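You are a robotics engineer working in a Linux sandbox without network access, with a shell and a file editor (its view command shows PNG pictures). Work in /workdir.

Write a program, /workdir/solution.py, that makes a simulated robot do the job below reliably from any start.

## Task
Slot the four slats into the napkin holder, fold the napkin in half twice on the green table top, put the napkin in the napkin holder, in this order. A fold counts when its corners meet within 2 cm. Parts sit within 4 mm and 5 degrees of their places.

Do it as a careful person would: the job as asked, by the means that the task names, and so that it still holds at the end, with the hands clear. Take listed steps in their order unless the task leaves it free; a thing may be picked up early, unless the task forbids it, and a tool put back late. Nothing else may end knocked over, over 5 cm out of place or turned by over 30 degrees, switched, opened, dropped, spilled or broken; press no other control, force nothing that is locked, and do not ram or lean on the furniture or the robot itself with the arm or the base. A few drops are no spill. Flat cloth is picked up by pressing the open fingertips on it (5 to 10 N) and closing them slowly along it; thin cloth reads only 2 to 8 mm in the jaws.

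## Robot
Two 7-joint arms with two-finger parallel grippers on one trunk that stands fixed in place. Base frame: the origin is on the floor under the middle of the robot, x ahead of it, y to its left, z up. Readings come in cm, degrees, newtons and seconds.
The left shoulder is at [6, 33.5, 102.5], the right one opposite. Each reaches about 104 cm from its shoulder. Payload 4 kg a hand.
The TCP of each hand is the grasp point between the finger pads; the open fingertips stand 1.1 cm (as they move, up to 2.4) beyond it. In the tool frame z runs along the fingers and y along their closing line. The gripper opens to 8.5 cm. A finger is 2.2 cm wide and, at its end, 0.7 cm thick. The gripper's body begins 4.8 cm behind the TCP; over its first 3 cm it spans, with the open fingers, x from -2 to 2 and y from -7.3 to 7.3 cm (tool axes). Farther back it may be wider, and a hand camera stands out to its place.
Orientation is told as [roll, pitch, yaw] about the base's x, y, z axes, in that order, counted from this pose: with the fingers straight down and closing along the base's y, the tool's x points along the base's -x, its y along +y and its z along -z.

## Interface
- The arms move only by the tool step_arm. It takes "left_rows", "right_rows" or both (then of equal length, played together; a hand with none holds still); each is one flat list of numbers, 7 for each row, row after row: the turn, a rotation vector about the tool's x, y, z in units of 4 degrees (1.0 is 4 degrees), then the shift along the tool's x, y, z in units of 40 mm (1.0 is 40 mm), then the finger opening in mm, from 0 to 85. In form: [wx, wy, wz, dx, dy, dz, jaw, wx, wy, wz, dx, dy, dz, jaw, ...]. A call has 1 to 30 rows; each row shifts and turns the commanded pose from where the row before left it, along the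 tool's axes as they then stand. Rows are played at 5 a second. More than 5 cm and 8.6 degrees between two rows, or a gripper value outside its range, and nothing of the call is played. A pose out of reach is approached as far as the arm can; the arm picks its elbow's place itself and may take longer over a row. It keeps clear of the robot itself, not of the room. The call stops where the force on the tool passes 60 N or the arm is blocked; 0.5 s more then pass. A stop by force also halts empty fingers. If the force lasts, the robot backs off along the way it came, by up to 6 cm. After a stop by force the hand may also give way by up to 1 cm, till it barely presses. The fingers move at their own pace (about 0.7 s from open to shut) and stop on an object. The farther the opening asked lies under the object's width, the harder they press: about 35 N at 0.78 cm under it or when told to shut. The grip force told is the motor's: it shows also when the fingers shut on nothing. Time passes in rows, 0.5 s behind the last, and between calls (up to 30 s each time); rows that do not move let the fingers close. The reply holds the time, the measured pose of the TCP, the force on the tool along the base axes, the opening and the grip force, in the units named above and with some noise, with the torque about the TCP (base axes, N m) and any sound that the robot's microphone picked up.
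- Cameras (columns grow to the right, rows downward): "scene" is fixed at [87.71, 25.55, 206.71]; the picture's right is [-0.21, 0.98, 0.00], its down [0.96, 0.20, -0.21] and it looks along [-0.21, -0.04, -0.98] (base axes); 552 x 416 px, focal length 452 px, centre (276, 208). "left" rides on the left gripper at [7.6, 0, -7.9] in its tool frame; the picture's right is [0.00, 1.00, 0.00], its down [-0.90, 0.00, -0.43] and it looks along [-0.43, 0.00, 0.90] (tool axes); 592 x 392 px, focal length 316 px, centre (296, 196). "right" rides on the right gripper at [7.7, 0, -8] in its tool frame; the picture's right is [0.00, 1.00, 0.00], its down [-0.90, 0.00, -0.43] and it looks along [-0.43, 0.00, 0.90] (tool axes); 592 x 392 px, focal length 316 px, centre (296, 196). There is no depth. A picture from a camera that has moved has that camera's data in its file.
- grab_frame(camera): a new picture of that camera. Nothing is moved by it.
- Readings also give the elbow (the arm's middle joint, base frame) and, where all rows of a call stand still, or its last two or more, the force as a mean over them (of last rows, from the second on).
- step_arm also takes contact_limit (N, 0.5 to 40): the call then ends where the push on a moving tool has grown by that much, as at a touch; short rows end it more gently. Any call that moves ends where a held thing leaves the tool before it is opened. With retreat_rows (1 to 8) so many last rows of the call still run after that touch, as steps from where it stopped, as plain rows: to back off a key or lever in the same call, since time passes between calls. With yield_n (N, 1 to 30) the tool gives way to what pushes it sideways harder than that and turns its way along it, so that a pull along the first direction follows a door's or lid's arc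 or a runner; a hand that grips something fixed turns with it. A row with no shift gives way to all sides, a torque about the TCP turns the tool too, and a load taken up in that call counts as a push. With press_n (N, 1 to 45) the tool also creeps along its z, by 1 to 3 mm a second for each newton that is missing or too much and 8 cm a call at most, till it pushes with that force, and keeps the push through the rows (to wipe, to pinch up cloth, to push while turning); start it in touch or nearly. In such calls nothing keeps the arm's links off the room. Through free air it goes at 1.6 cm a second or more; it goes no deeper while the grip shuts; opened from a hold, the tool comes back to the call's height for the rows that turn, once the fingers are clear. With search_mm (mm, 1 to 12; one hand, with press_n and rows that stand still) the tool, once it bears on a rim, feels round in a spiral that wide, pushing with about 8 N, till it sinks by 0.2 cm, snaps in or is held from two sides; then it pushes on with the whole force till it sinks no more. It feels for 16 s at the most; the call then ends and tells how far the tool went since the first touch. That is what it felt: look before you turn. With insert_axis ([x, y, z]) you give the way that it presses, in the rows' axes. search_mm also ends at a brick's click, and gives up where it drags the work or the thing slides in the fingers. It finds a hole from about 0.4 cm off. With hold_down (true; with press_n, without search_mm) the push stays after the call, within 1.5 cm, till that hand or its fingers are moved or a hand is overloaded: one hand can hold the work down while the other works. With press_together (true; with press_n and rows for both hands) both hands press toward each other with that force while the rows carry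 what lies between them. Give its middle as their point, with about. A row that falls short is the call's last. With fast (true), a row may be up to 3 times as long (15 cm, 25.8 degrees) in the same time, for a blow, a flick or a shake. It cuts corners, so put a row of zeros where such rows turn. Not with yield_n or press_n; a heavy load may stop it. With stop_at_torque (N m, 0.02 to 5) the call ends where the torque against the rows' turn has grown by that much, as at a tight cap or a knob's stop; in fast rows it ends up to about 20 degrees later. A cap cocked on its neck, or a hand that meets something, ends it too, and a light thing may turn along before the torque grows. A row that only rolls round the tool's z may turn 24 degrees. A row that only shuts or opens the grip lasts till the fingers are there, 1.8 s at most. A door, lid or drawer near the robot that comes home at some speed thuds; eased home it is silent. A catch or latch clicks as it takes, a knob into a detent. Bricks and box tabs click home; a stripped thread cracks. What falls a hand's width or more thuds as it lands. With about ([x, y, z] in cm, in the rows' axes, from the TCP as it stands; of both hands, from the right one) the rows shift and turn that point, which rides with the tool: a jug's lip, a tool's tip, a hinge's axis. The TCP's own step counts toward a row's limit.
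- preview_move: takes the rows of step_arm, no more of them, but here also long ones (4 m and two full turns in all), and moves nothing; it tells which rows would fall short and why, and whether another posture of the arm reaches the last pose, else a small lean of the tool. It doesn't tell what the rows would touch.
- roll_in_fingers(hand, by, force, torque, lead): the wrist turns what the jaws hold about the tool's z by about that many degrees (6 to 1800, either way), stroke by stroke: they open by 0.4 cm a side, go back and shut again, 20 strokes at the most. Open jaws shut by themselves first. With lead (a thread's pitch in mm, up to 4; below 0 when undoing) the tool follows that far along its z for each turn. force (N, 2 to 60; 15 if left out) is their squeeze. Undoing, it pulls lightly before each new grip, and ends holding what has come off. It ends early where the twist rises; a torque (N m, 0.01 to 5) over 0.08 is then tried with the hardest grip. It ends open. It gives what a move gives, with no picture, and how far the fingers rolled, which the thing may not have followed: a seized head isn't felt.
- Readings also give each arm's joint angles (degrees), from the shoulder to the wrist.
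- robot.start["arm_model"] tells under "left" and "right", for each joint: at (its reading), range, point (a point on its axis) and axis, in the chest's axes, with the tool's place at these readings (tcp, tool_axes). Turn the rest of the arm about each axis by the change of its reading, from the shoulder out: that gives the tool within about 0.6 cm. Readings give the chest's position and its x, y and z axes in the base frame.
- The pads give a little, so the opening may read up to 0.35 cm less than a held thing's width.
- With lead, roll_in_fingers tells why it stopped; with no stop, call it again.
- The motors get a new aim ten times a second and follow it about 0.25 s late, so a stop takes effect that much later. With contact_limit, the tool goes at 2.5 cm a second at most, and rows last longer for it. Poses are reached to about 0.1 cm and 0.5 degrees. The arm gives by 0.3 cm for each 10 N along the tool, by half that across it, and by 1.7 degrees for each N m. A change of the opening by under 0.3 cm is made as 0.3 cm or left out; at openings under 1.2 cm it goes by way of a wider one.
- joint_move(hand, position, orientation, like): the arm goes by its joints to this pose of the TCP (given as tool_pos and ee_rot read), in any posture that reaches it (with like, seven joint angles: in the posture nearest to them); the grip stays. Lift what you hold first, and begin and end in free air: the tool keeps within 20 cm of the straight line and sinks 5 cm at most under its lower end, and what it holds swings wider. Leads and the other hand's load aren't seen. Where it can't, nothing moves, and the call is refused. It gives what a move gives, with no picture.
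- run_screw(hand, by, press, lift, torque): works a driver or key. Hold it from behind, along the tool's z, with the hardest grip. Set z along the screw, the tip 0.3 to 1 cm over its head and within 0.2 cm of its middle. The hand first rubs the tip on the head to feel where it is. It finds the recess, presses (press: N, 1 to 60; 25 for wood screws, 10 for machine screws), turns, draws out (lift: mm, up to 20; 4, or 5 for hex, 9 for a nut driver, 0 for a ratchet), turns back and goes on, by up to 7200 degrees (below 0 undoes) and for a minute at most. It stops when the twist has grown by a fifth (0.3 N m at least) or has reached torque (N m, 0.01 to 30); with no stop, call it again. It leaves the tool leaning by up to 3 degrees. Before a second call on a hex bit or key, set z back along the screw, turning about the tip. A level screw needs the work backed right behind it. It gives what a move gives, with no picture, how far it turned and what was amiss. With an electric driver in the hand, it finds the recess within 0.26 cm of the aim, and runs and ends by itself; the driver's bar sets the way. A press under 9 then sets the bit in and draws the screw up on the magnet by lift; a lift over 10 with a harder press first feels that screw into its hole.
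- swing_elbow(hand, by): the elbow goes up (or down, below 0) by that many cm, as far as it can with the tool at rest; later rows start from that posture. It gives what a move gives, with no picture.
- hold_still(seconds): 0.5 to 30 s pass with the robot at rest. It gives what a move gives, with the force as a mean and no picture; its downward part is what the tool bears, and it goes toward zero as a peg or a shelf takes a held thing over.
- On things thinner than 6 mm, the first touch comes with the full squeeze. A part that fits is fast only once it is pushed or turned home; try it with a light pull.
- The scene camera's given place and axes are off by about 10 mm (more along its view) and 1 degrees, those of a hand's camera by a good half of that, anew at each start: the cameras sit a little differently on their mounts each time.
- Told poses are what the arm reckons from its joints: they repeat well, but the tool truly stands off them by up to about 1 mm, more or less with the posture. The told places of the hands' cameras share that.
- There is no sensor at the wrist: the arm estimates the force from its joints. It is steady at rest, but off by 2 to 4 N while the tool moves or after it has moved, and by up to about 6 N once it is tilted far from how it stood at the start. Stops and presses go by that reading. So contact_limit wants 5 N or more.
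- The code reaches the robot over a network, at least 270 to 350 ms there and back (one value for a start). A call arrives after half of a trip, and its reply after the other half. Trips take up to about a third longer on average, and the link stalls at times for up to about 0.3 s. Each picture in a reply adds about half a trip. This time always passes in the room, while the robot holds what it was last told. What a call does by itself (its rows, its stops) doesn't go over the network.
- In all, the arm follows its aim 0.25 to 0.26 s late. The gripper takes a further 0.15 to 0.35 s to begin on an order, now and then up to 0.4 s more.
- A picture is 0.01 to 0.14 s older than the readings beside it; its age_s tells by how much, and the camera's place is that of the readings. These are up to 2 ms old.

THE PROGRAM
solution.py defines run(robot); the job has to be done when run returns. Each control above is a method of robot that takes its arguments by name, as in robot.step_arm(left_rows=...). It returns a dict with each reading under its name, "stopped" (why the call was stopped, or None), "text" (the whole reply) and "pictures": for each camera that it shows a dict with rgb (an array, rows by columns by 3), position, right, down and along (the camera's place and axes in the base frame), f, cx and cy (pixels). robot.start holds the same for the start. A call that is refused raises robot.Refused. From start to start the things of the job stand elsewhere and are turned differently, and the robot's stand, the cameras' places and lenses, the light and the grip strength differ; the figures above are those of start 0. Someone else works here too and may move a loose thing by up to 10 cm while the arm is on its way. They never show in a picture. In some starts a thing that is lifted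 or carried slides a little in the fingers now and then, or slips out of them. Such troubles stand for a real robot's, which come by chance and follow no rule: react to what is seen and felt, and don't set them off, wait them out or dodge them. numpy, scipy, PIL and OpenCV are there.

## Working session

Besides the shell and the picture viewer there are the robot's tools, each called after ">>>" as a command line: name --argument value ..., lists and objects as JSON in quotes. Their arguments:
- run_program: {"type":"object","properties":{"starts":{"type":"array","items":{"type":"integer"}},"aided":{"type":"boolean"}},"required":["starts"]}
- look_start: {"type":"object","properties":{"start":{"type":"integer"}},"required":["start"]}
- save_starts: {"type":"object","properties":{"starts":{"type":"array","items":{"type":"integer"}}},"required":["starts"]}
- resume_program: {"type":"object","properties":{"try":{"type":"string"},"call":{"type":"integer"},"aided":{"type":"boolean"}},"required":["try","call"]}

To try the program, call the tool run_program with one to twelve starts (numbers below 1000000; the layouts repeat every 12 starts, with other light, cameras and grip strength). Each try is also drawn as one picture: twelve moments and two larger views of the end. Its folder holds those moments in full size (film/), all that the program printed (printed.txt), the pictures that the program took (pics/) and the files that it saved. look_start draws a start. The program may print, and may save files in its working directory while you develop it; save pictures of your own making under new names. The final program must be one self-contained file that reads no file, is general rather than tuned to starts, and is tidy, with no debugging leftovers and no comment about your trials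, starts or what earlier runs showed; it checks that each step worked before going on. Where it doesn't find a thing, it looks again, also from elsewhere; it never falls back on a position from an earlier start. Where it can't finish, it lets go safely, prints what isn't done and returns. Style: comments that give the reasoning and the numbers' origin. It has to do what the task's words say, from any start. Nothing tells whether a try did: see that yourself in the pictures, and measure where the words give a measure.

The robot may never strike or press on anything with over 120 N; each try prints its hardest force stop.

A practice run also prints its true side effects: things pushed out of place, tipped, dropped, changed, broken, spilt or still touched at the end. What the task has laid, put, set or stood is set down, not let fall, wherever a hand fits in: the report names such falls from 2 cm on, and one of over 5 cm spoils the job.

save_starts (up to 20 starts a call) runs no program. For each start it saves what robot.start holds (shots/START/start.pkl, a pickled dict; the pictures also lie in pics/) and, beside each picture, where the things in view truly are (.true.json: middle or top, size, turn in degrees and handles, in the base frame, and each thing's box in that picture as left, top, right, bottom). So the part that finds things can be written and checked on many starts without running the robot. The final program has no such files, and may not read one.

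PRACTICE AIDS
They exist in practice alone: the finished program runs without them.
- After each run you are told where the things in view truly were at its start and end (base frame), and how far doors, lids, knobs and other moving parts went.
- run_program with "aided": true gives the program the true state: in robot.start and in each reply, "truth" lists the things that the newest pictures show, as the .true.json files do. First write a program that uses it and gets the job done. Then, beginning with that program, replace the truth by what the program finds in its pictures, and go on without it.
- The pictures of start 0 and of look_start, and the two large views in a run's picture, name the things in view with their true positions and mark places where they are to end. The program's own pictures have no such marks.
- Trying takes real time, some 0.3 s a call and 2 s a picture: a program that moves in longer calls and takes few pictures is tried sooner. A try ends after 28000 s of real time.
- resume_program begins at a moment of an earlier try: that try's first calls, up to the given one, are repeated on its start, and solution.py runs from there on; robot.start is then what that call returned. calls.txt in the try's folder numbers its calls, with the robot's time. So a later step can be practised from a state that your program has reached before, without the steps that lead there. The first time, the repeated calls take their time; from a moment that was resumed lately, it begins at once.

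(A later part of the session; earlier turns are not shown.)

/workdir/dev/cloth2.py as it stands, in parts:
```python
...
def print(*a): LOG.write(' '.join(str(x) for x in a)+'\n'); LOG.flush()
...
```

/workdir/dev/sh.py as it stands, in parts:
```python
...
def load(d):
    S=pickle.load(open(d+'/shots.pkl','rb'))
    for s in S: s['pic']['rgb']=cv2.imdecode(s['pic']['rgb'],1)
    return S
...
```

```bash
cd /workdir; for f in dev/build.sh dev/z_dev.py dev/cl.py dev/var.py dev/cs.py dev/fo.py dev/pk.py dev/lg.sh dev/dry.py dev/lib.py dev/drop.py dev/mock.py; do echo "=== $f"; cat $f; done; ls; ls -d tries/* runs/* 2>/dev/null | tail -8
```

```text
=== dev/build.sh
#!/bin/bash
# build.sh [dev extra files...] : no args = final
cd /workdir; cat src/[a-y]_*.py > solution.py
for f in "$@"; do cat dev/$f.py >> solution.py; done
python -c "
import sys; sys.path.insert(0,'dev'); import mock; mock.names('solution.py'); compile(open('solution.py').read(),'s','exec')"; wc -l solution.py
=== dev/z_dev.py

# ================= DEV ONLY
import pickle as _pk, time as _tm, traceback as _tb, functools as _ft, os as _os
_LOG = open('log.txt', 'w'); _REC = open('rec.pkl', 'wb'); _S = {'n': 0, 't': 0, 'depth': 0, 'truth': None}
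def _fmt(x):
    if isinstance(x, Holder): return f"H{x.place.round(2).tolist()} y{azimuth_of(x.axes[:,0]):.2f} s{None if x.support is None else x.support.round(2).tolist()}"
    if isinstance(x, Slat): return f"S{x.place.round(2).tolist()} y{azimuth_of(x.axes[:,0]):.1f} p{math.degrees(math.asin(np.clip(x.axes[2,0],-1,1))):.1f} r{math.degrees(math.atan2(x.axes[2,1],x.axes[2,2])):.1f} s{None if x.support is None else x.support.round(2).tolist()}"
    if isinstance(x, Grip): return f"G{x.place.round(2).tolist()}{split_axes(x.axes).round(1).tolist()}"
    if isinstance(x, View): return 'view'
    if isinstance(x, np.ndarray): return str(x.round(2).tolist()) if x.size <= 24 else f'arr{x.shape}'
    if isinstance(x, (float, np.floating)): return f'{x:.2f}'
    if isinstance(x, dict): return '{' + ', '.join(f'{k}:{_fmt(v)}' for k, v in x.items()) + '}'
    if isinstance(x, (list, tuple)): return '[' + ', '.join(map(_fmt, x[:6])) + (f' ..{len(x)}' if len(x) > 6 else '') + ']'
    if hasattr(x, 'brief'): return x.brief()
    return str(x)[:90] if not str(x).startswith('<') else type(x).__name__
def log(*a):
    _LOG.write(f"{_S['n']:4d} {_S['t']:6.1f} " + '  ' * _S['depth'] + ' '.join(x if isinstance(x, str) else _fmt(x) for x in a) + '\n'); _LOG.flush()
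def _trace(owner, *names):
    for name in names:
        f = owner[name] if isinstance(owner, dict) else getattr(owner, name)
        def make(f, name):
            def g(*a, **k):
                args = a if isinstance(owner, dict) else a[1:]
                log('>', name, *args, *([k] if k else [])); _S['depth'] += 1; t = _tm.process_time()
                try: r = f(*a, **k)
                finally: _S['depth'] -= 1
                if r is not None or _tm.process_time() - t > 1: log('<', name, r, f'cpu{_tm.process_time()-t:.1f}')
                return r
            return g
        if isinstance(owner, dict): owner[name] = make(f, name)
        else: setattr(owner, name, make(f, name))
def _init(s, *a):
    Exception.__init__(s, *a); log('!!', type(s).__name__, *a, [f'{f.name}:{f.lineno}' for f in _tb.extract_stack()[:-1] if f.name != 'g'][-4:])
Mishap.__init__ = GiveUp.__init__ = _init
_fit = fit
def fit(thing, views, freedom, *a, **k):
    r = _fit(thing, views, freedom, *a, **k)
    who = _tb.extract_stack()[-2].name
    if who in ('close_on', 'seat', 'calibrate', 'inspect_holder'): log('fit', r, 'd', thing.local(r.place))
    return r
def _truth(T):
    out = []
    for t in T:
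        if t['name'] == 'napkin': out.append(f"N{t['own_corners']} top{t['top_z']}")
        elif 'centre' in t and t['name'] in ('side slat', 'napkin holder', 'slotted block') and _S.get('all', 1): out.append(f"{t['name'][:2]}{t['centre']}{t['yaw']}/{t['tilt']}")
    return ' '.join(out).replace(', ', ',')
class _Proxy:
    def __init__(s, robot):
        s._r = robot; s.Refused = robot.Refused
        s.start = robot.start; s._rec('start', {}, robot.start)
    def _rec(s, name, k, r):
        q = dict(r); q['pictures'] = {c: dict(p, rgb=cv2.imencode('.png', np.asarray(p['rgb']))[1] if name == 'start' else None) for c, p in (r.get('pictures') or {}).items()}
        _pk.dump((name, k, q), _REC); _REC.flush()
        if r.get('truth'): _S['truth'] = r['truth']
    def __getattr__(s, name):
        f = getattr(s._r, name)
        def g(**k):
            r = f(**k); _S['n'] += 1; _S['t'] = r.get('time', _S['t']); s._rec(name, k, r)
            if name == 'grab_frame': log('pic', k['camera'], _truth(r.get('truth') or []))
            elif name == 'step_arm':
                hs = [h for h in HANDS if h + '_rows' in k]
                def pose(h):
                    R = Rotation.from_euler('xyz', r[h + '_ee_rot'], degrees=True).as_matrix() @ np.diag([-1., 1, -1])
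                    return f"{h[0]}{r[h+'_tool_pos']}{split_axes(R).round().astype(int).tolist()} F{r[h+'_contact_force']} w{r[h+'_width']} j{np.round(r[h+'_joint angles'][4:]).astype(int).tolist()}".replace(', ', ',')
                extra = [l for l in r['text'].split('\n') if 'stops so far' not in l and not l.startswith(('time', 'left_', 'right_', 'chest', 'left joints', 'right joints'))]
                log('mv', len(k[hs[0] + '_rows']) // 7, *[pose(h) for h in hs], *[f'{a}={v}' for a, v in k.items() if 'rows' not in a], *[('## ' + l[:200]) for l in extra if l.strip()])
            elif name != 'hold_still': log('@@', name, k, r['text'][:0])
            return r
        return g
_trace(globals(), 'find_slats')
_trace(Bench, 'search_holder', 'calibrate', 'inspect_holder')
_trace(Slatting, 'loose_spots', 'handle', 'take', 'close_on', 'carry', 'seat', 'stand', 'turn_up', 'shift', 'let_go', 'set_down')
_run = run
def run(robot):
    try: _run(_Proxy(robot))
    except Exception:
        log(_tb.format_exc()); print(_tb.format_exc()[-600:])
    log('end')
=== dev/cl.py

_S['all'] = 0
def _brief(s):
    return f"O m{_F.rim.world(s.middle)[:2].round(1).tolist()} s{s.sides.round(1).tolist()} t{s.turn:.1f} f{s.fullness:.2f} c{_F.rim.world(s.corners)[:, :2].round(1).tolist()}".replace(', ', ',')
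Outline.brief = _brief
_fi = Folding.__init__
def _fi2(s, b):
    global _F; _F = s; _fi(s, b)
Folding.__init__ = _fi2
_trace(Folding, 'survey', 'slide', 'to_rim', 'fold', 'fold_over', 'put_away')
def _peek(s):
    for h in HANDS: s.bench.robot.grab_frame(camera=h)
Folding.peek = _peek
_LAY={(66.6,-10.3):0,(68.3,-7.4):1,(67.8,-7.4):2,(73.1,-8.2):3,(71.3,-13.0):4,(64.1,-9.2):5,(70.8,-8.5):6,(74.6,-11.8):7,(66.6,-6.0):8,(72.5,-11.8):9,(71.2,-7.2):10,(69.6,-6.3):11}
def _run(robot):
    bench = Bench(robot)
    try:
        bench.calibrate()
        L = min(_LAY.items(), key=lambda e: apart(bench.holder.place[:2], e[0]))[1]
        for k, v in VARIANT.get(L, {}).items(): setattr(Folding, k, v)
        log('variant', L, VARIANT.get(L))
        if SLATS: Slatting(bench).run()
        Folding(bench).run()
        bench.rest(*HANDS)
    except (GiveUp, Mishap) as reason:
        print("Not finished:", reason)
=== dev/var.py
SLATS = False
VARIANT = {}
=== dev/cs.py
"""cloth summary: cs.py runglob"""
import sys,glob,re,json,itertools,numpy as np
for d in sorted(glob.glob(f'/workdir/runs/{sys.argv[1]}')):
    print('==',d.split('/')[-1]); N=None; want=False; last=None
    for l in open(d+'/log.txt'):
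        n=l.split()[0] if l.strip() else ''
        m=re.search(r'N(\[\[.*?\]\]) top([\d.]+)',l)
        if m: N=np.array(json.loads(m[1])); top=m[2]
        if re.search(r'!!|Error|variant|##(?!.*changed by)',l): print(' ',re.sub(r' +',' ',l.strip() if '##' not in l else n+' '+l[l.index('##'):].strip())[:170])
        if re.search(r'> (fold|slide|put_away)',l): want=re.search(r'> (\w+)',l)[1]
        if ' corner ' in l:
            e=re.findall(r'\[[^\]]*\]',l); h=l.split()[3]; low=N[N[:,2]<76.5]
            if len(e)>1:
                c=np.array(json.loads(e[1])); near=low[np.linalg.norm(low[:,:2]-c[:2],axis=1)<5]
                print('   ',n,h,'seen-exp',(c-json.loads(e[0]))[:2].round(1),'true-seen',(near-c)[:,:2].round(1).tolist())
            else: print('   ',n,h,'NOT SEEN')
        if want and ('< survey' in l or '< inspect_holder' in l and want=='put_away'):
            P=[(i,j) for i,j in itertools.combinations(range(4),2) if np.linalg.norm(N[i]-N[j])<7]
            s=re.search(r's\[.*f[\d.]+',l)
            if len(P)==6: g='max %.1f '%max(np.linalg.norm(N[i]-N[j]) for i,j in P)+str((N-N[N[:,2].argmin()]).round(1).tolist()).replace(' ','')
            else: g=' '.join(str((N[i]-N[j])[:2].round(1).tolist()).replace(' ','') for i,j in P)
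            if want!='slide' or P or float(top)>74.5: print('  ',n,want,g,'top',top,s[0] if s else '')
            want=False
=== dev/fo.py
"""fold_over trace: fo.py runglob"""
import sys,glob,re,json,numpy as np
f=lambda a:'('+','.join('%.1f'%x for x in a)+')'
for d in sorted(glob.glob(f'/workdir/runs/{sys.argv[1]}')):
    on=False; out=[]; last=None
    for l in open(d+'/log.txt'):
        if '> fold_over' in l: on=True
        if not on: continue
        m=re.search(r'N(\[\[.*?\]\]) top',l)
        if m and 'pic left' in l:
            N=np.array(json.loads(m[1])); out.append(f"B{f(N[[0,3],:2].mean(0))} T{f(N[[1,2]].mean(0))}")
        m=re.search(r' mv .* w([\d.]+) .* w([\d.]+) ',l)
        if m and float(m[1])<1.5 and last is None: last=1; out.append(f"w{m[1]},{m[2]}")
        if '< survey' in l: break
    print(d[-2:],' | '.join(out))
=== dev/pk.py
"""pk.py run:call[:x0,y0,x1,y1] ... -> z.png (pictures by call number), -cN columns, -wN width"""
import sys,glob,re,cv2,numpy as np
cols,W=3,480; ims=[]
for a in sys.argv[1:]:
    if a.startswith('-c'): cols=int(a[2:]); continue
    if a.startswith('-w'): W=int(a[2:]); continue
    p=a.split(':'); d=glob.glob('/workdir/runs/'+p[0].replace('/','_start'))[0]
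    fs=[f for f in sorted(glob.glob(d+'/pics/*.png'),key=lambda f:int(f.split('/')[-1].split('_')[0])) if not f.split('/')[-1].startswith('000')]
    calls=[int(l.split()[0]) for l in open(d+'/log.txt') if re.search(r'^ *\d+ +[\d.]+ +pic ',l)]
    for c in p[1].split(','):
        im=cv2.imread(fs[calls.index(int(c))])
        if len(p)>2: x0,y0,x1,y1=map(int,p[2].split(',')); im=im[y0:y1,x0:x1]
        im=cv2.resize(im,(W,W*2//3),interpolation=cv2.INTER_CUBIC if im.shape[1]<W else cv2.INTER_AREA); cv2.putText(im,f'{p[0]}:{c}',(3,12),0,.4,(255,255,255)); ims.append(im)
while len(ims)%cols: ims.append(ims[0]*0)
cv2.imwrite('/workdir/z.png',np.clip(np.vstack([np.hstack(ims[i:i+cols]) for i in range(0,len(ims),cols)])*1.15,0,255).astype(np.uint8))
=== dev/lg.sh
#!/bin/bash
# lg.sh RUN from to [width] [exclude]
awk -v a=$2 -v b=$3 '$1>=a && $1<=b' /workdir/runs/$1/log.txt | grep -v -E "${5:-pic |fit S.*s\[0.0\]}" | sed -E 's/ sNone//g; s/ +/ /g; s/## stopped in row ([0-9]+) \([a-z]+ hand\): the force on the tool changed.*/TOUCH\1/; s/ cpu0\..//' | cut -c1-${4:-170}
=== dev/dry.py
import sys; sys.path.insert(0,'/workdir/dev')
from lib import *
import pickle, types
class R: start=pickle.load(open('/workdir/shots/0/start.pkl','rb'))
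def log(*a): pass
import lib; lib.log=log
class FB:
    def __init__(s,holder=None):
        s.arms=Arms(R); s.table=Thing([49.8+30,25,74],np.eye(3),[([0,0,-1.5],[30,60,1.5])]); s.out=[]; s.holder=holder; s.last={}
        s.arms.pose=lambda h: s.last[h][:2]; s.arms.width=lambda h:.3; s.arms.settle=lambda t=0:0
    def go(s,ways,step=4):
        s.out.append({h:min(s.arms.margin(h,*p) for p in w) for h,w in ways.items()}); s.last.update({h:w[-1] for h,w in ways.items()})
        if len(ways)==2:
            d=min(np.linalg.norm((a[0]+gripper_points((a+(0,))[2])@a[1].T)[::3,None]-(b[0]+gripper_points((b+(0,))[2])@b[1].T)[::3],axis=-1).min() for a,b in zip(ways['left'],ways['right']))
            s.out[-1]['gap']=d
    def show(s): return ' | '.join(' '.join('%.1f'%v for v in o.values()) for o in s.out)
def make(y,sides,overhang,holder=None,**k):
    b=FB(holder); f=Folding(b); f.rim=Rim([49.8,0,74],np.eye(3)); f.check_unmoved=lambda:0; f.bottom_corner=lambda *a:None; f.survey=lambda *a:0
    f.napkin=types.SimpleNamespace(corners=np.array([[-overhang,y+sides[1]/2,0],[-overhang,y-sides[1]/2,0],[0,0,0],[0,0,0]]),sides=np.array(sides))
    f.__dict__.update(k); return b,f
if __name__=='__main__':
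  for y in (17,20,23):
    for S,L in (((-20,25),0),((-10,25),0),((-10,30),-10),((0,30),-10)):
        b,f=make(y,(33,17),2.2,SIDES2=S,END_LEAN=L); f.fold_over(); print(y,S,L,b.show())
=== dev/lib.py
import sys,time,json,glob,pickle; sys.path.insert(0,'/workdir/dev')
from sh import *
for f in sorted(glob.glob('/workdir/src/[a-y]_*.py')): exec(compile(open(f).read(),f,'exec'))
np.set_printoptions(precision=2,suppress=True,linewidth=200)
def paint(v):
    im=np.zeros(v.rgb.shape,np.uint8)+128
    for m,c in ((v.green,(0,160,0)),(v.wood,(230,200,120)),(v.red,(255,0,0)),(v.blue,(0,0,255)),(v.dark,(0,0,0))): im[m]=c
    return im
def pic(path):
    p=json.load(open(path[:-4]+'.json')); p['rgb']=cv2.imread(path)[...,::-1].copy(); return p
def draw(im,v,th,c=(255,255,0)):
    for px in th.outline(v)[1]: im[int(round(px[1])),int(round(px[0]))]=c
def rec(d):
    f=open(f'/workdir/runs/{d}/rec.pkl','rb'); out=[]
    while True:
        try: out.append(pickle.load(f))
        except EOFError: return out
class Replay:
    """Feeds a run's recorded replies back in (whatever is asked), as long as the kinds of calls agree."""
    class Refused(Exception): pass
    class End(BaseException): pass
    def __init__(s,d,stop=10**9):
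        s.d=d; s.R=rec(d); s.i=0; s.stop=stop; s.start=s.R[0][2]
        for p in s.start['pictures'].values(): p['rgb']=cv2.imdecode(p['rgb'],1)
        s.files=[f for f in sorted(glob.glob(f'/workdir/runs/{d}/pics/*.png'),key=lambda f:int(f.split('/')[-1].split('_')[0])) if not f.split('/')[-1].startswith('000')]
        s.picno={i:k for k,i in enumerate(i for i,r in enumerate(s.R) if r[0]=='grab_frame')}
    def picture(s,i):
        (c,p),=s.R[i][2]['pictures'].items(); f=s.files[s.picno[i]]; assert c in f,(i,c,f)
        return c,dict(p,rgb=cv2.imread(f)[...,::-1].copy())
    def view(s,i,cams): c,p=s.picture(i); return View(cams[c],p)
    def __getattr__(s,name):
        def g(**k):
            s.i+=1
            if s.i>s.stop or s.i>=len(s.R) or s.R[s.i][0]!=name: raise s.End(s.i,name)
            r=dict(s.R[s.i][2])
            if name=='grab_frame': r['pictures']=dict([s.picture(s.i)])
            return r
        return g
def calibrated(d):
    r=Replay(d); b=Bench(r); b.calibrate(); return r,b
def logged(d,pat): return [(int(l.split()[0]),l) for l in open(f'/workdir/runs/{d}/log.txt') if re.search(pat,l)]
def last_views(r,b,i,n): return [r.view(j,b.cameras) for j in [j for j in r.picno if j<=i][-n:]]
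=== dev/drop.py

_carry = Slatting.carry; _rng = np.random.default_rng(); _D = {'n': 0}
def _dcarry(s, hand, grip, goal):
    if s.arms.width(hand) < 2 and _D['n'] < 4 and _rng.random() < 0.6:
        _D['n'] += 1; play = s.arms.play
        def p2(rows, **o):
            r = rows[hand]; k = int(len(r) * min(1, _rng.uniform(0, 1.3))); k = max(1, min(k, len(r) - 2))
            for row in r[k:]: row[6] = 25.0
            rows[hand] = r[:k + 3]; log('DROP', k, len(r)); play(rows, **o); s.arms.play = play
            s.arms.grip([hand], 0, 0); return False
        s.arms.play = p2
    return _carry(s, hand, grip, goal)
Slatting.carry = _dcarry
=== dev/mock.py
"""dry run: kinematic robot with frozen truth and pictures. usage: mock.py [starts]"""
import sys,pickle,json,glob,runpy,os,copy,numpy as np,builtins,symtable
from scipy.spatial.transform import Rotation as Rot
D=np.diag([-1.,1,-1])
class Mock:
    class Refused(Exception): pass
    def __init__(s,n):
        s.start=pickle.load(open(f'/workdir/shots/{n}/start.pkl','rb'))
        s.start['truth']=json.load(open(glob.glob(f'/workdir/shots/{n}/pics/*scene.true.json')[0]))['things']
        s.start['mock']=1; s.r=dict(s.start); s.calls=0
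    def step_arm(s,**k):
        s.r=r=dict(s.r); n=0; s.calls+=1
        for h in('left','right'):
            if h+'_rows' not in k: continue
            rows=np.array(k[h+'_rows']).reshape(-1,7); assert 1<=len(rows)<=30 and n in(0,len(rows)); n=len(rows)
            p=np.array(r[h+'_tool_pos'],float); R=Rot.from_euler('xyz',r[h+'_ee_rot'],degrees=True).as_matrix()@D
            for w in rows:
                assert np.linalg.norm(w[3:6])*4<=5 and np.linalg.norm(w[:3])*4<=8.6 and 0<=w[6]<=85,w
                p=p+R@w[3:6]*4; R=R@Rot.from_rotvec(w[:3]*4,degrees=True).as_matrix()
            r[h+'_tool_pos']=p.tolist(); r[h+'_ee_rot']=Rot.from_matrix(R@D).as_euler('xyz',degrees=True).tolist(); r[h+'_width']=max(.2,rows[-1][6]/10)
        r['time']=r['time']+n*.2+.9; r['stopped']=None; r['text']=''; return r
    def grab_frame(s,camera): return {'pictures':{camera:s.start['pictures'][camera]},'truth':s.start['truth'],'text':'','stopped':None}
    def hold_still(s,seconds): return s.r
def names(f):
    src=open(f).read(); top=symtable.symtable(src,f,'exec'); known={x.get_name() for x in top.get_symbols() if x.is_assigned() or x.is_imported() or x.is_namespace()}|set(dir(builtins))
    def walk(t):
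        for x in t.get_symbols():
            if x.is_global() and x.is_referenced() and x.get_name() not in known: print('UNDEFINED',x.get_name(),'in',t.get_name())
        for c in t.get_children(): walk(c)
    walk(top)
if __name__=='__main__':
    names('/workdir/solution.py'); os.makedirs('/tmp/mock',exist_ok=True); os.chdir('/tmp/mock')
    for n in sys.argv[1:]:
        m=Mock(int(n)); runpy.run_path('/workdir/solution.py')['run'](m); print(n,'ok',m.calls,'calls',round(m.r['time']),'s',[l.strip()[8:].split(' n ')[0] for l in open('log.txt') if 'margins' in l][:0])
dev
m_hand.png
m_scene.png
pics
runs
shots
solution.py
src
start0
z.png
z2.png
runs/027_start19
runs/027_start21
runs/028_start12
runs/028_start13
runs/028_start14
runs/028_start16
runs/028_start19
runs/028_start21
```

```bash
cd /workdir; python - <<'E'
import json,glob
for n in range(12):
    T=json.load(open(glob.glob(f'shots/{n}/pics/*scene.true.json')[0]))['things']
    out=[]
    for t in T:
        if t['name']=='napkin':
            import numpy as np
            c=np.array(t['own_corners']); out.append(f"N {c.mean(0)[:2].round(1)} turn {np.degrees(np.arctan2(*(c[3]-c[0])[1::-1])):.0f} xmin {c[:,0].min():.1f}")
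        elif t['name']!='side slat': out.append(f"{t['name']} {t.get('centre',t.get('top'))} {t.get('size')} {t.get('yaw')}")
    print(n,' | '.join(out))
E
grep -h " lane " runs/02[678]*/log.txt | cut -c1-90; grep -h -A12 '> fold_over' runs/027_start12/log.txt | cut -c1-220 | head -5; for d in runs/027*; do grep '< survey' $d/log.txt | sed -E 's/.*< survey //; s/cpu.*//' | cut -c1-120; echo; done | head -24; python -m pycodestyle --version; python -m pyflakes --version
```

```text
0 napkin holder [66.6, -10.3, 76.1] [24.0, 24.0, 4.2] -163.0 | N [66.6 25.4] turn -3 xmin 50.0 | green table top [79.8, 25.0, 74.0] [119.0, 59.0] -90.0 | napkin holder [66.6, -10.3, 75.0] [19.4, 19.4] -163.0 | slotted block [64.2, 53.7, 74.9] [14.0, 13.2, 1.8] -126.0
1 napkin holder [68.3, -7.4, 76.1] [24.0, 24.0, 4.2] 18.0 | N [74.2 29.1] turn -2 xmin 57.7 | green table top [79.8, 30.0, 74.0] [119.0, 59.0] -90.0 | napkin holder [68.3, -7.4, 75.0] [19.4, 19.4] 18.0 | slotted block [62.0, 59.1, 74.9] [14.0, 13.2, 1.8] -104.0
2 napkin holder [67.8, -7.4, 76.1] [24.0, 24.0, 4.2] 89.0 | N [75.9 26.1] turn -4 xmin 58.9 | green table top [79.8, 25.0, 74.0] [119.0, 59.0] -90.0 | napkin holder [67.8, -7.4, 75.0] [19.4, 19.4] 89.0 | slotted block [68.0, 55.4, 74.9] [14.0, 13.2, 1.8] -122.0
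3 napkin holder [73.1, -8.2, 76.1] [24.0, 24.0, 4.2] 153.0 | N [69.8 25.3] turn -2 xmin 53.6 | green table top [79.8, 25.0, 74.0] [119.0, 59.0] -90.0 | napkin holder [73.1, -8.2, 75.0] [19.4, 19.4] 153.0
4 napkin holder [71.3, -13.0, 76.1] [24.0, 24.0, 4.2] -146.0 | N [74. 25.] turn 2 xmin 56.8 | green table top [79.8, 25.0, 74.0] [119.0, 59.0] -90.0 | napkin holder [71.3, -13.0, 75.0] [19.4, 19.4] -146.0 | slotted block [63.3, 52.6, 74.9] [14.0, 13.2, 1.8] -100.0
5 napkin holder [64.1, -9.2, 76.1] [24.0, 24.0, 4.2] 2.0 | N [69.9 25.2] turn -2 xmin 53.6 | green table top [79.8, 25.0, 74.0] [119.0, 59.0] -90.0 | napkin holder [64.1, -9.2, 75.0] [19.4, 19.4] 2.0 | slotted block [62.1, 54.3, 74.9] [14.0, 13.2, 1.8] -73.0
6 napkin holder [70.8, -8.5, 76.1] [24.0, 24.0, 4.2] 118.0 | N [69.9 25.2] turn -2 xmin 53.6 | green table top [79.8, 25.0, 74.0] [119.0, 59.0] -90.0 | napkin holder [70.8, -8.5, 75.0] [19.4, 19.4] 118.0 | slotted block [63.8, 54.5, 74.9] [14.0, 13.2, 1.8] -70.0
7 napkin holder [74.6, -11.8, 76.1] [24.0, 24.0, 4.2] 75.0 | N [66.8 26.4] turn -2 xmin 50.3 | green table top [79.8, 25.0, 74.0] [119.0, 59.0] -90.0 | napkin holder [74.6, -11.8, 75.0] [19.4, 19.4] 75.0 | slotted block [68.5, 53.9, 74.9] [14.0, 13.2, 1.8] -97.0
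8 napkin holder [66.6, -6.0, 76.1] [24.0, 24.0, 4.2] -89.0 | N [74. 25.] turn 1 xmin 57.2 | green table top [79.8, 25.0, 74.0] [119.0, 59.0] -90.0 | napkin holder [66.6, -6.0, 75.0] [19.4, 19.4] -89.0 | slotted block [68.9, 54.7, 74.9] [14.0, 13.2, 1.8] -113.0
9 napkin holder [72.5, -11.8, 76.1] [24.0, 24.0, 4.2] -162.0 | N [69.8 25.3] turn -2 xmin 53.6 | green table top [79.8, 25.0, 74.0] [119.0, 59.0] -90.0 | napkin holder [72.5, -11.8, 75.0] [19.4, 19.4] -162.0 | slotted block [62.7, 58.6, 74.9] [14.0, 13.2, 1.8] -74.0
10 napkin holder [71.2, -7.2, 76.1] [24.0, 24.0, 4.2] 72.0 | N [73.1 23.4] turn -2 xmin 56.6 | green table top [79.8, 25.0, 74.0] [119.0, 59.0] -90.0 | napkin holder [71.2, -7.2, 75.0] [19.4, 19.4] 72.0 | slotted block [65.1, 59.2, 74.9] [14.0, 13.2, 1.8] -117.0
11 napkin holder [69.6, -6.3, 76.1] [24.0, 24.0, 4.2] -95.0 | N [69.8 25.3] turn -2 xmin 53.6 | green table top [79.8, 25.0, 74.0] [119.0, 59.0] -90.0 | napkin holder [69.6, -6.3, 75.0] [19.4, 19.4] -95.0 | slotted block [64.1, 58.0, 74.9] [14.0, 13.2, 1.8] -88.0
  36   78.3 lane -0.28 [49.95, 25.04, 74.17] 0.08
  35   78.5 lane -2.42 [49.79, 30.21, 74.05] 0.12
  36   76.4 lane -2.16 [49.82, 25.18, 74.09] -0.11
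  36   78.9 lane -1.90 [49.8, 25.28, 74.06] -0.06
  36   78.3 lane -0.21 [49.93, 25.03, 74.17] -0.07
  35   78.9 lane -2.48 [49.75, 30.21, 74.04] 0.03
  36   78.4 lane -2.13 [49.84, 25.19, 74.09] -0.11
  36   78.8 lane -1.90 [49.8, 25.3, 74.06] 0.02
  36   78.0 lane -0.15 [49.9, 25.02, 74.18] -0.03
  35   79.7 lane -2.50 [49.76, 30.22, 74.05] 0.12
  38   82.7 lane -0.25 [49.86, 25.39, 74.03] -0.10
  36   77.5 lane -1.29 [49.78, 24.4, 74.07] -0.03
  36   76.8 lane -2.30 [49.85, 25.18, 74.09] -0.07
  36   79.5 lane -1.87 [49.82, 25.28, 74.06] -0.05
  87  185.7 > fold_over
  88  191.8   mv 23 l[45.05,30.33,85.57][82,31,-26] F[0.5,0.0,1.3] w8.04 j[-43,-11,-16] r[45.2,10.56,85.31][93,33,10] F[-1.0,0.1,0.6] w8.01 j[19,12,15]
  89  191.8   pic scene N[[80.8,27.8,74.1],[48.7,28.8,74.2],[48.0,28.6,73.6],[80.3,28.4,74.1]] top75.6
  89  191.8   bare 0.00
  90  194.7   mv 8 l[51.45,26.32,75.37][82,31,-27] F[-0.9,0.8,0.0] w8.04 j[-34,-29,-17] r[51.55,14.62,75.27][93,32,11] F[-0.9,2.0,0.0] w8.01 j[18,7,15]
O m[67.1,25.0] s[33.6,33.1] t-2.8 f0.93 c[[51.1,42.1],[50.0,10.2],[82.4,8.5],[83.3,40.7]] 
O m[64.7,24.6] s[33.6,33.1] t-0.1 f0.93 c[[48.0,40.8],[48.4,8.9],[80.8,9.0],[80.2,41.0]] 
O m[65.0,25.1] s[17.0,33.4] t-0.1 f0.92 c[[58.2,41.6],[57.3,9.0],[73.4,8.6],[73.4,41.4]] 
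O m[67.6,21.9] s[33.0,16.9] t-1.4 f0.92 c[[51.5,29.7],[51.0,14.0],[83.7,13.6],[83.8,28.5]] 
O m[64.1,21.2] s[33.3,16.9] t0.7 f0.92 c[[48.0,28.5],[47.7,12.7],[80.6,13.4],[80.2,28.4]] 
O m[59.8,21.8] s[16.6,17.8] t-1.8 f0.87 c[[51.9,30.8],[52.0,14.7],[67.7,12.9],[68.3,28.7]] 
O m[55.2,25.6] s[16.9,17.3] t-3.9 f0.89 c[[47.5,34.6],[47.2,18.7],[62.9,16.7],[63.9,32.3]] 

O m[74.5,28.7] s[33.7,33.0] t-2.4 f0.92 c[[58.4,45.7],[57.7,13.7],[90.0,12.5],[90.6,44.5]] 
O m[64.5,27.2] s[33.6,33.0] t-1.4 f0.93 c[[48.2,43.6],[48.1,11.8],[80.5,11.2],[80.4,43.0]] 
O m[64.6,26.8] s[17.0,33.1] t-0.0 f0.93 c[[57.1,43.0],[56.8,11.0],[72.8,10.4],[72.9,43.2]] 
O m[67.2,24.9] s[32.8,16.8] t-0.3 f0.92 c[[51.4,32.6],[50.9,16.8],[83.6,17.0],[83.2,32.0]] 
O m[63.7,23.6] s[33.1,16.9] t1.9 f0.92 c[[47.6,30.7],[47.7,14.9],[80.4,16.1],[80.0,31.3]] 
O m[58.7,24.6] s[17.4,17.0] t0.0 f0.88 c[[50.2,32.9],[51.5,16.4],[67.5,16.6],[66.4,32.0]] 

O m[67.2,26.0] s[33.6,33.1] t-2.2 f0.92 c[[51.2,42.9],[50.3,11.1],[82.7,9.7],[83.2,41.8]] 
O m[64.7,24.6] s[33.5,33.1] t-0.6 f0.93 c[[48.2,40.9],[48.2,8.9],[80.6,8.8],[80.4,40.7]] 
O m[65.2,23.2] s[16.8,33.3] t0.5 f0.92 c[[58.2,39.5],[57.7,7.2],[73.6,6.8],[73.2,39.7]] 
O m[67.7,20.2] s[33.0,16.6] t-1.8 f0.92 c[[52.0,28.1],[51.0,12.7],[83.9,12.0],[84.1,26.4]] 
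O m[63.8,21.3] s[33.1,16.6] t1.5 f0.92 c[[48.1,28.6],[47.6,12.8],[80.5,14.2],[80.2,28.5]] 
O m[58.8,21.7] s[16.4,17.2] t-0.0 f0.91 c[[50.8,30.1],[51.0,14.2],[66.8,13.3],[67.0,29.2]] 
O m[55.2,24.4] s[16.6,17.2] t-0.9 f0.91 c[[47.3,33.0],[47.2,16.7],[63.2,16.0],[63.4,31.6]] 
O m[70.2,24.9] s[33.7,33.1] t-1.7 f0.92 c[[54.2,41.6],[53.5,9.7],[86.0,8.9],[86.2,40.7]] 
python3.13: No module named pycodestyle
python3.13: No module named pyflakes
```

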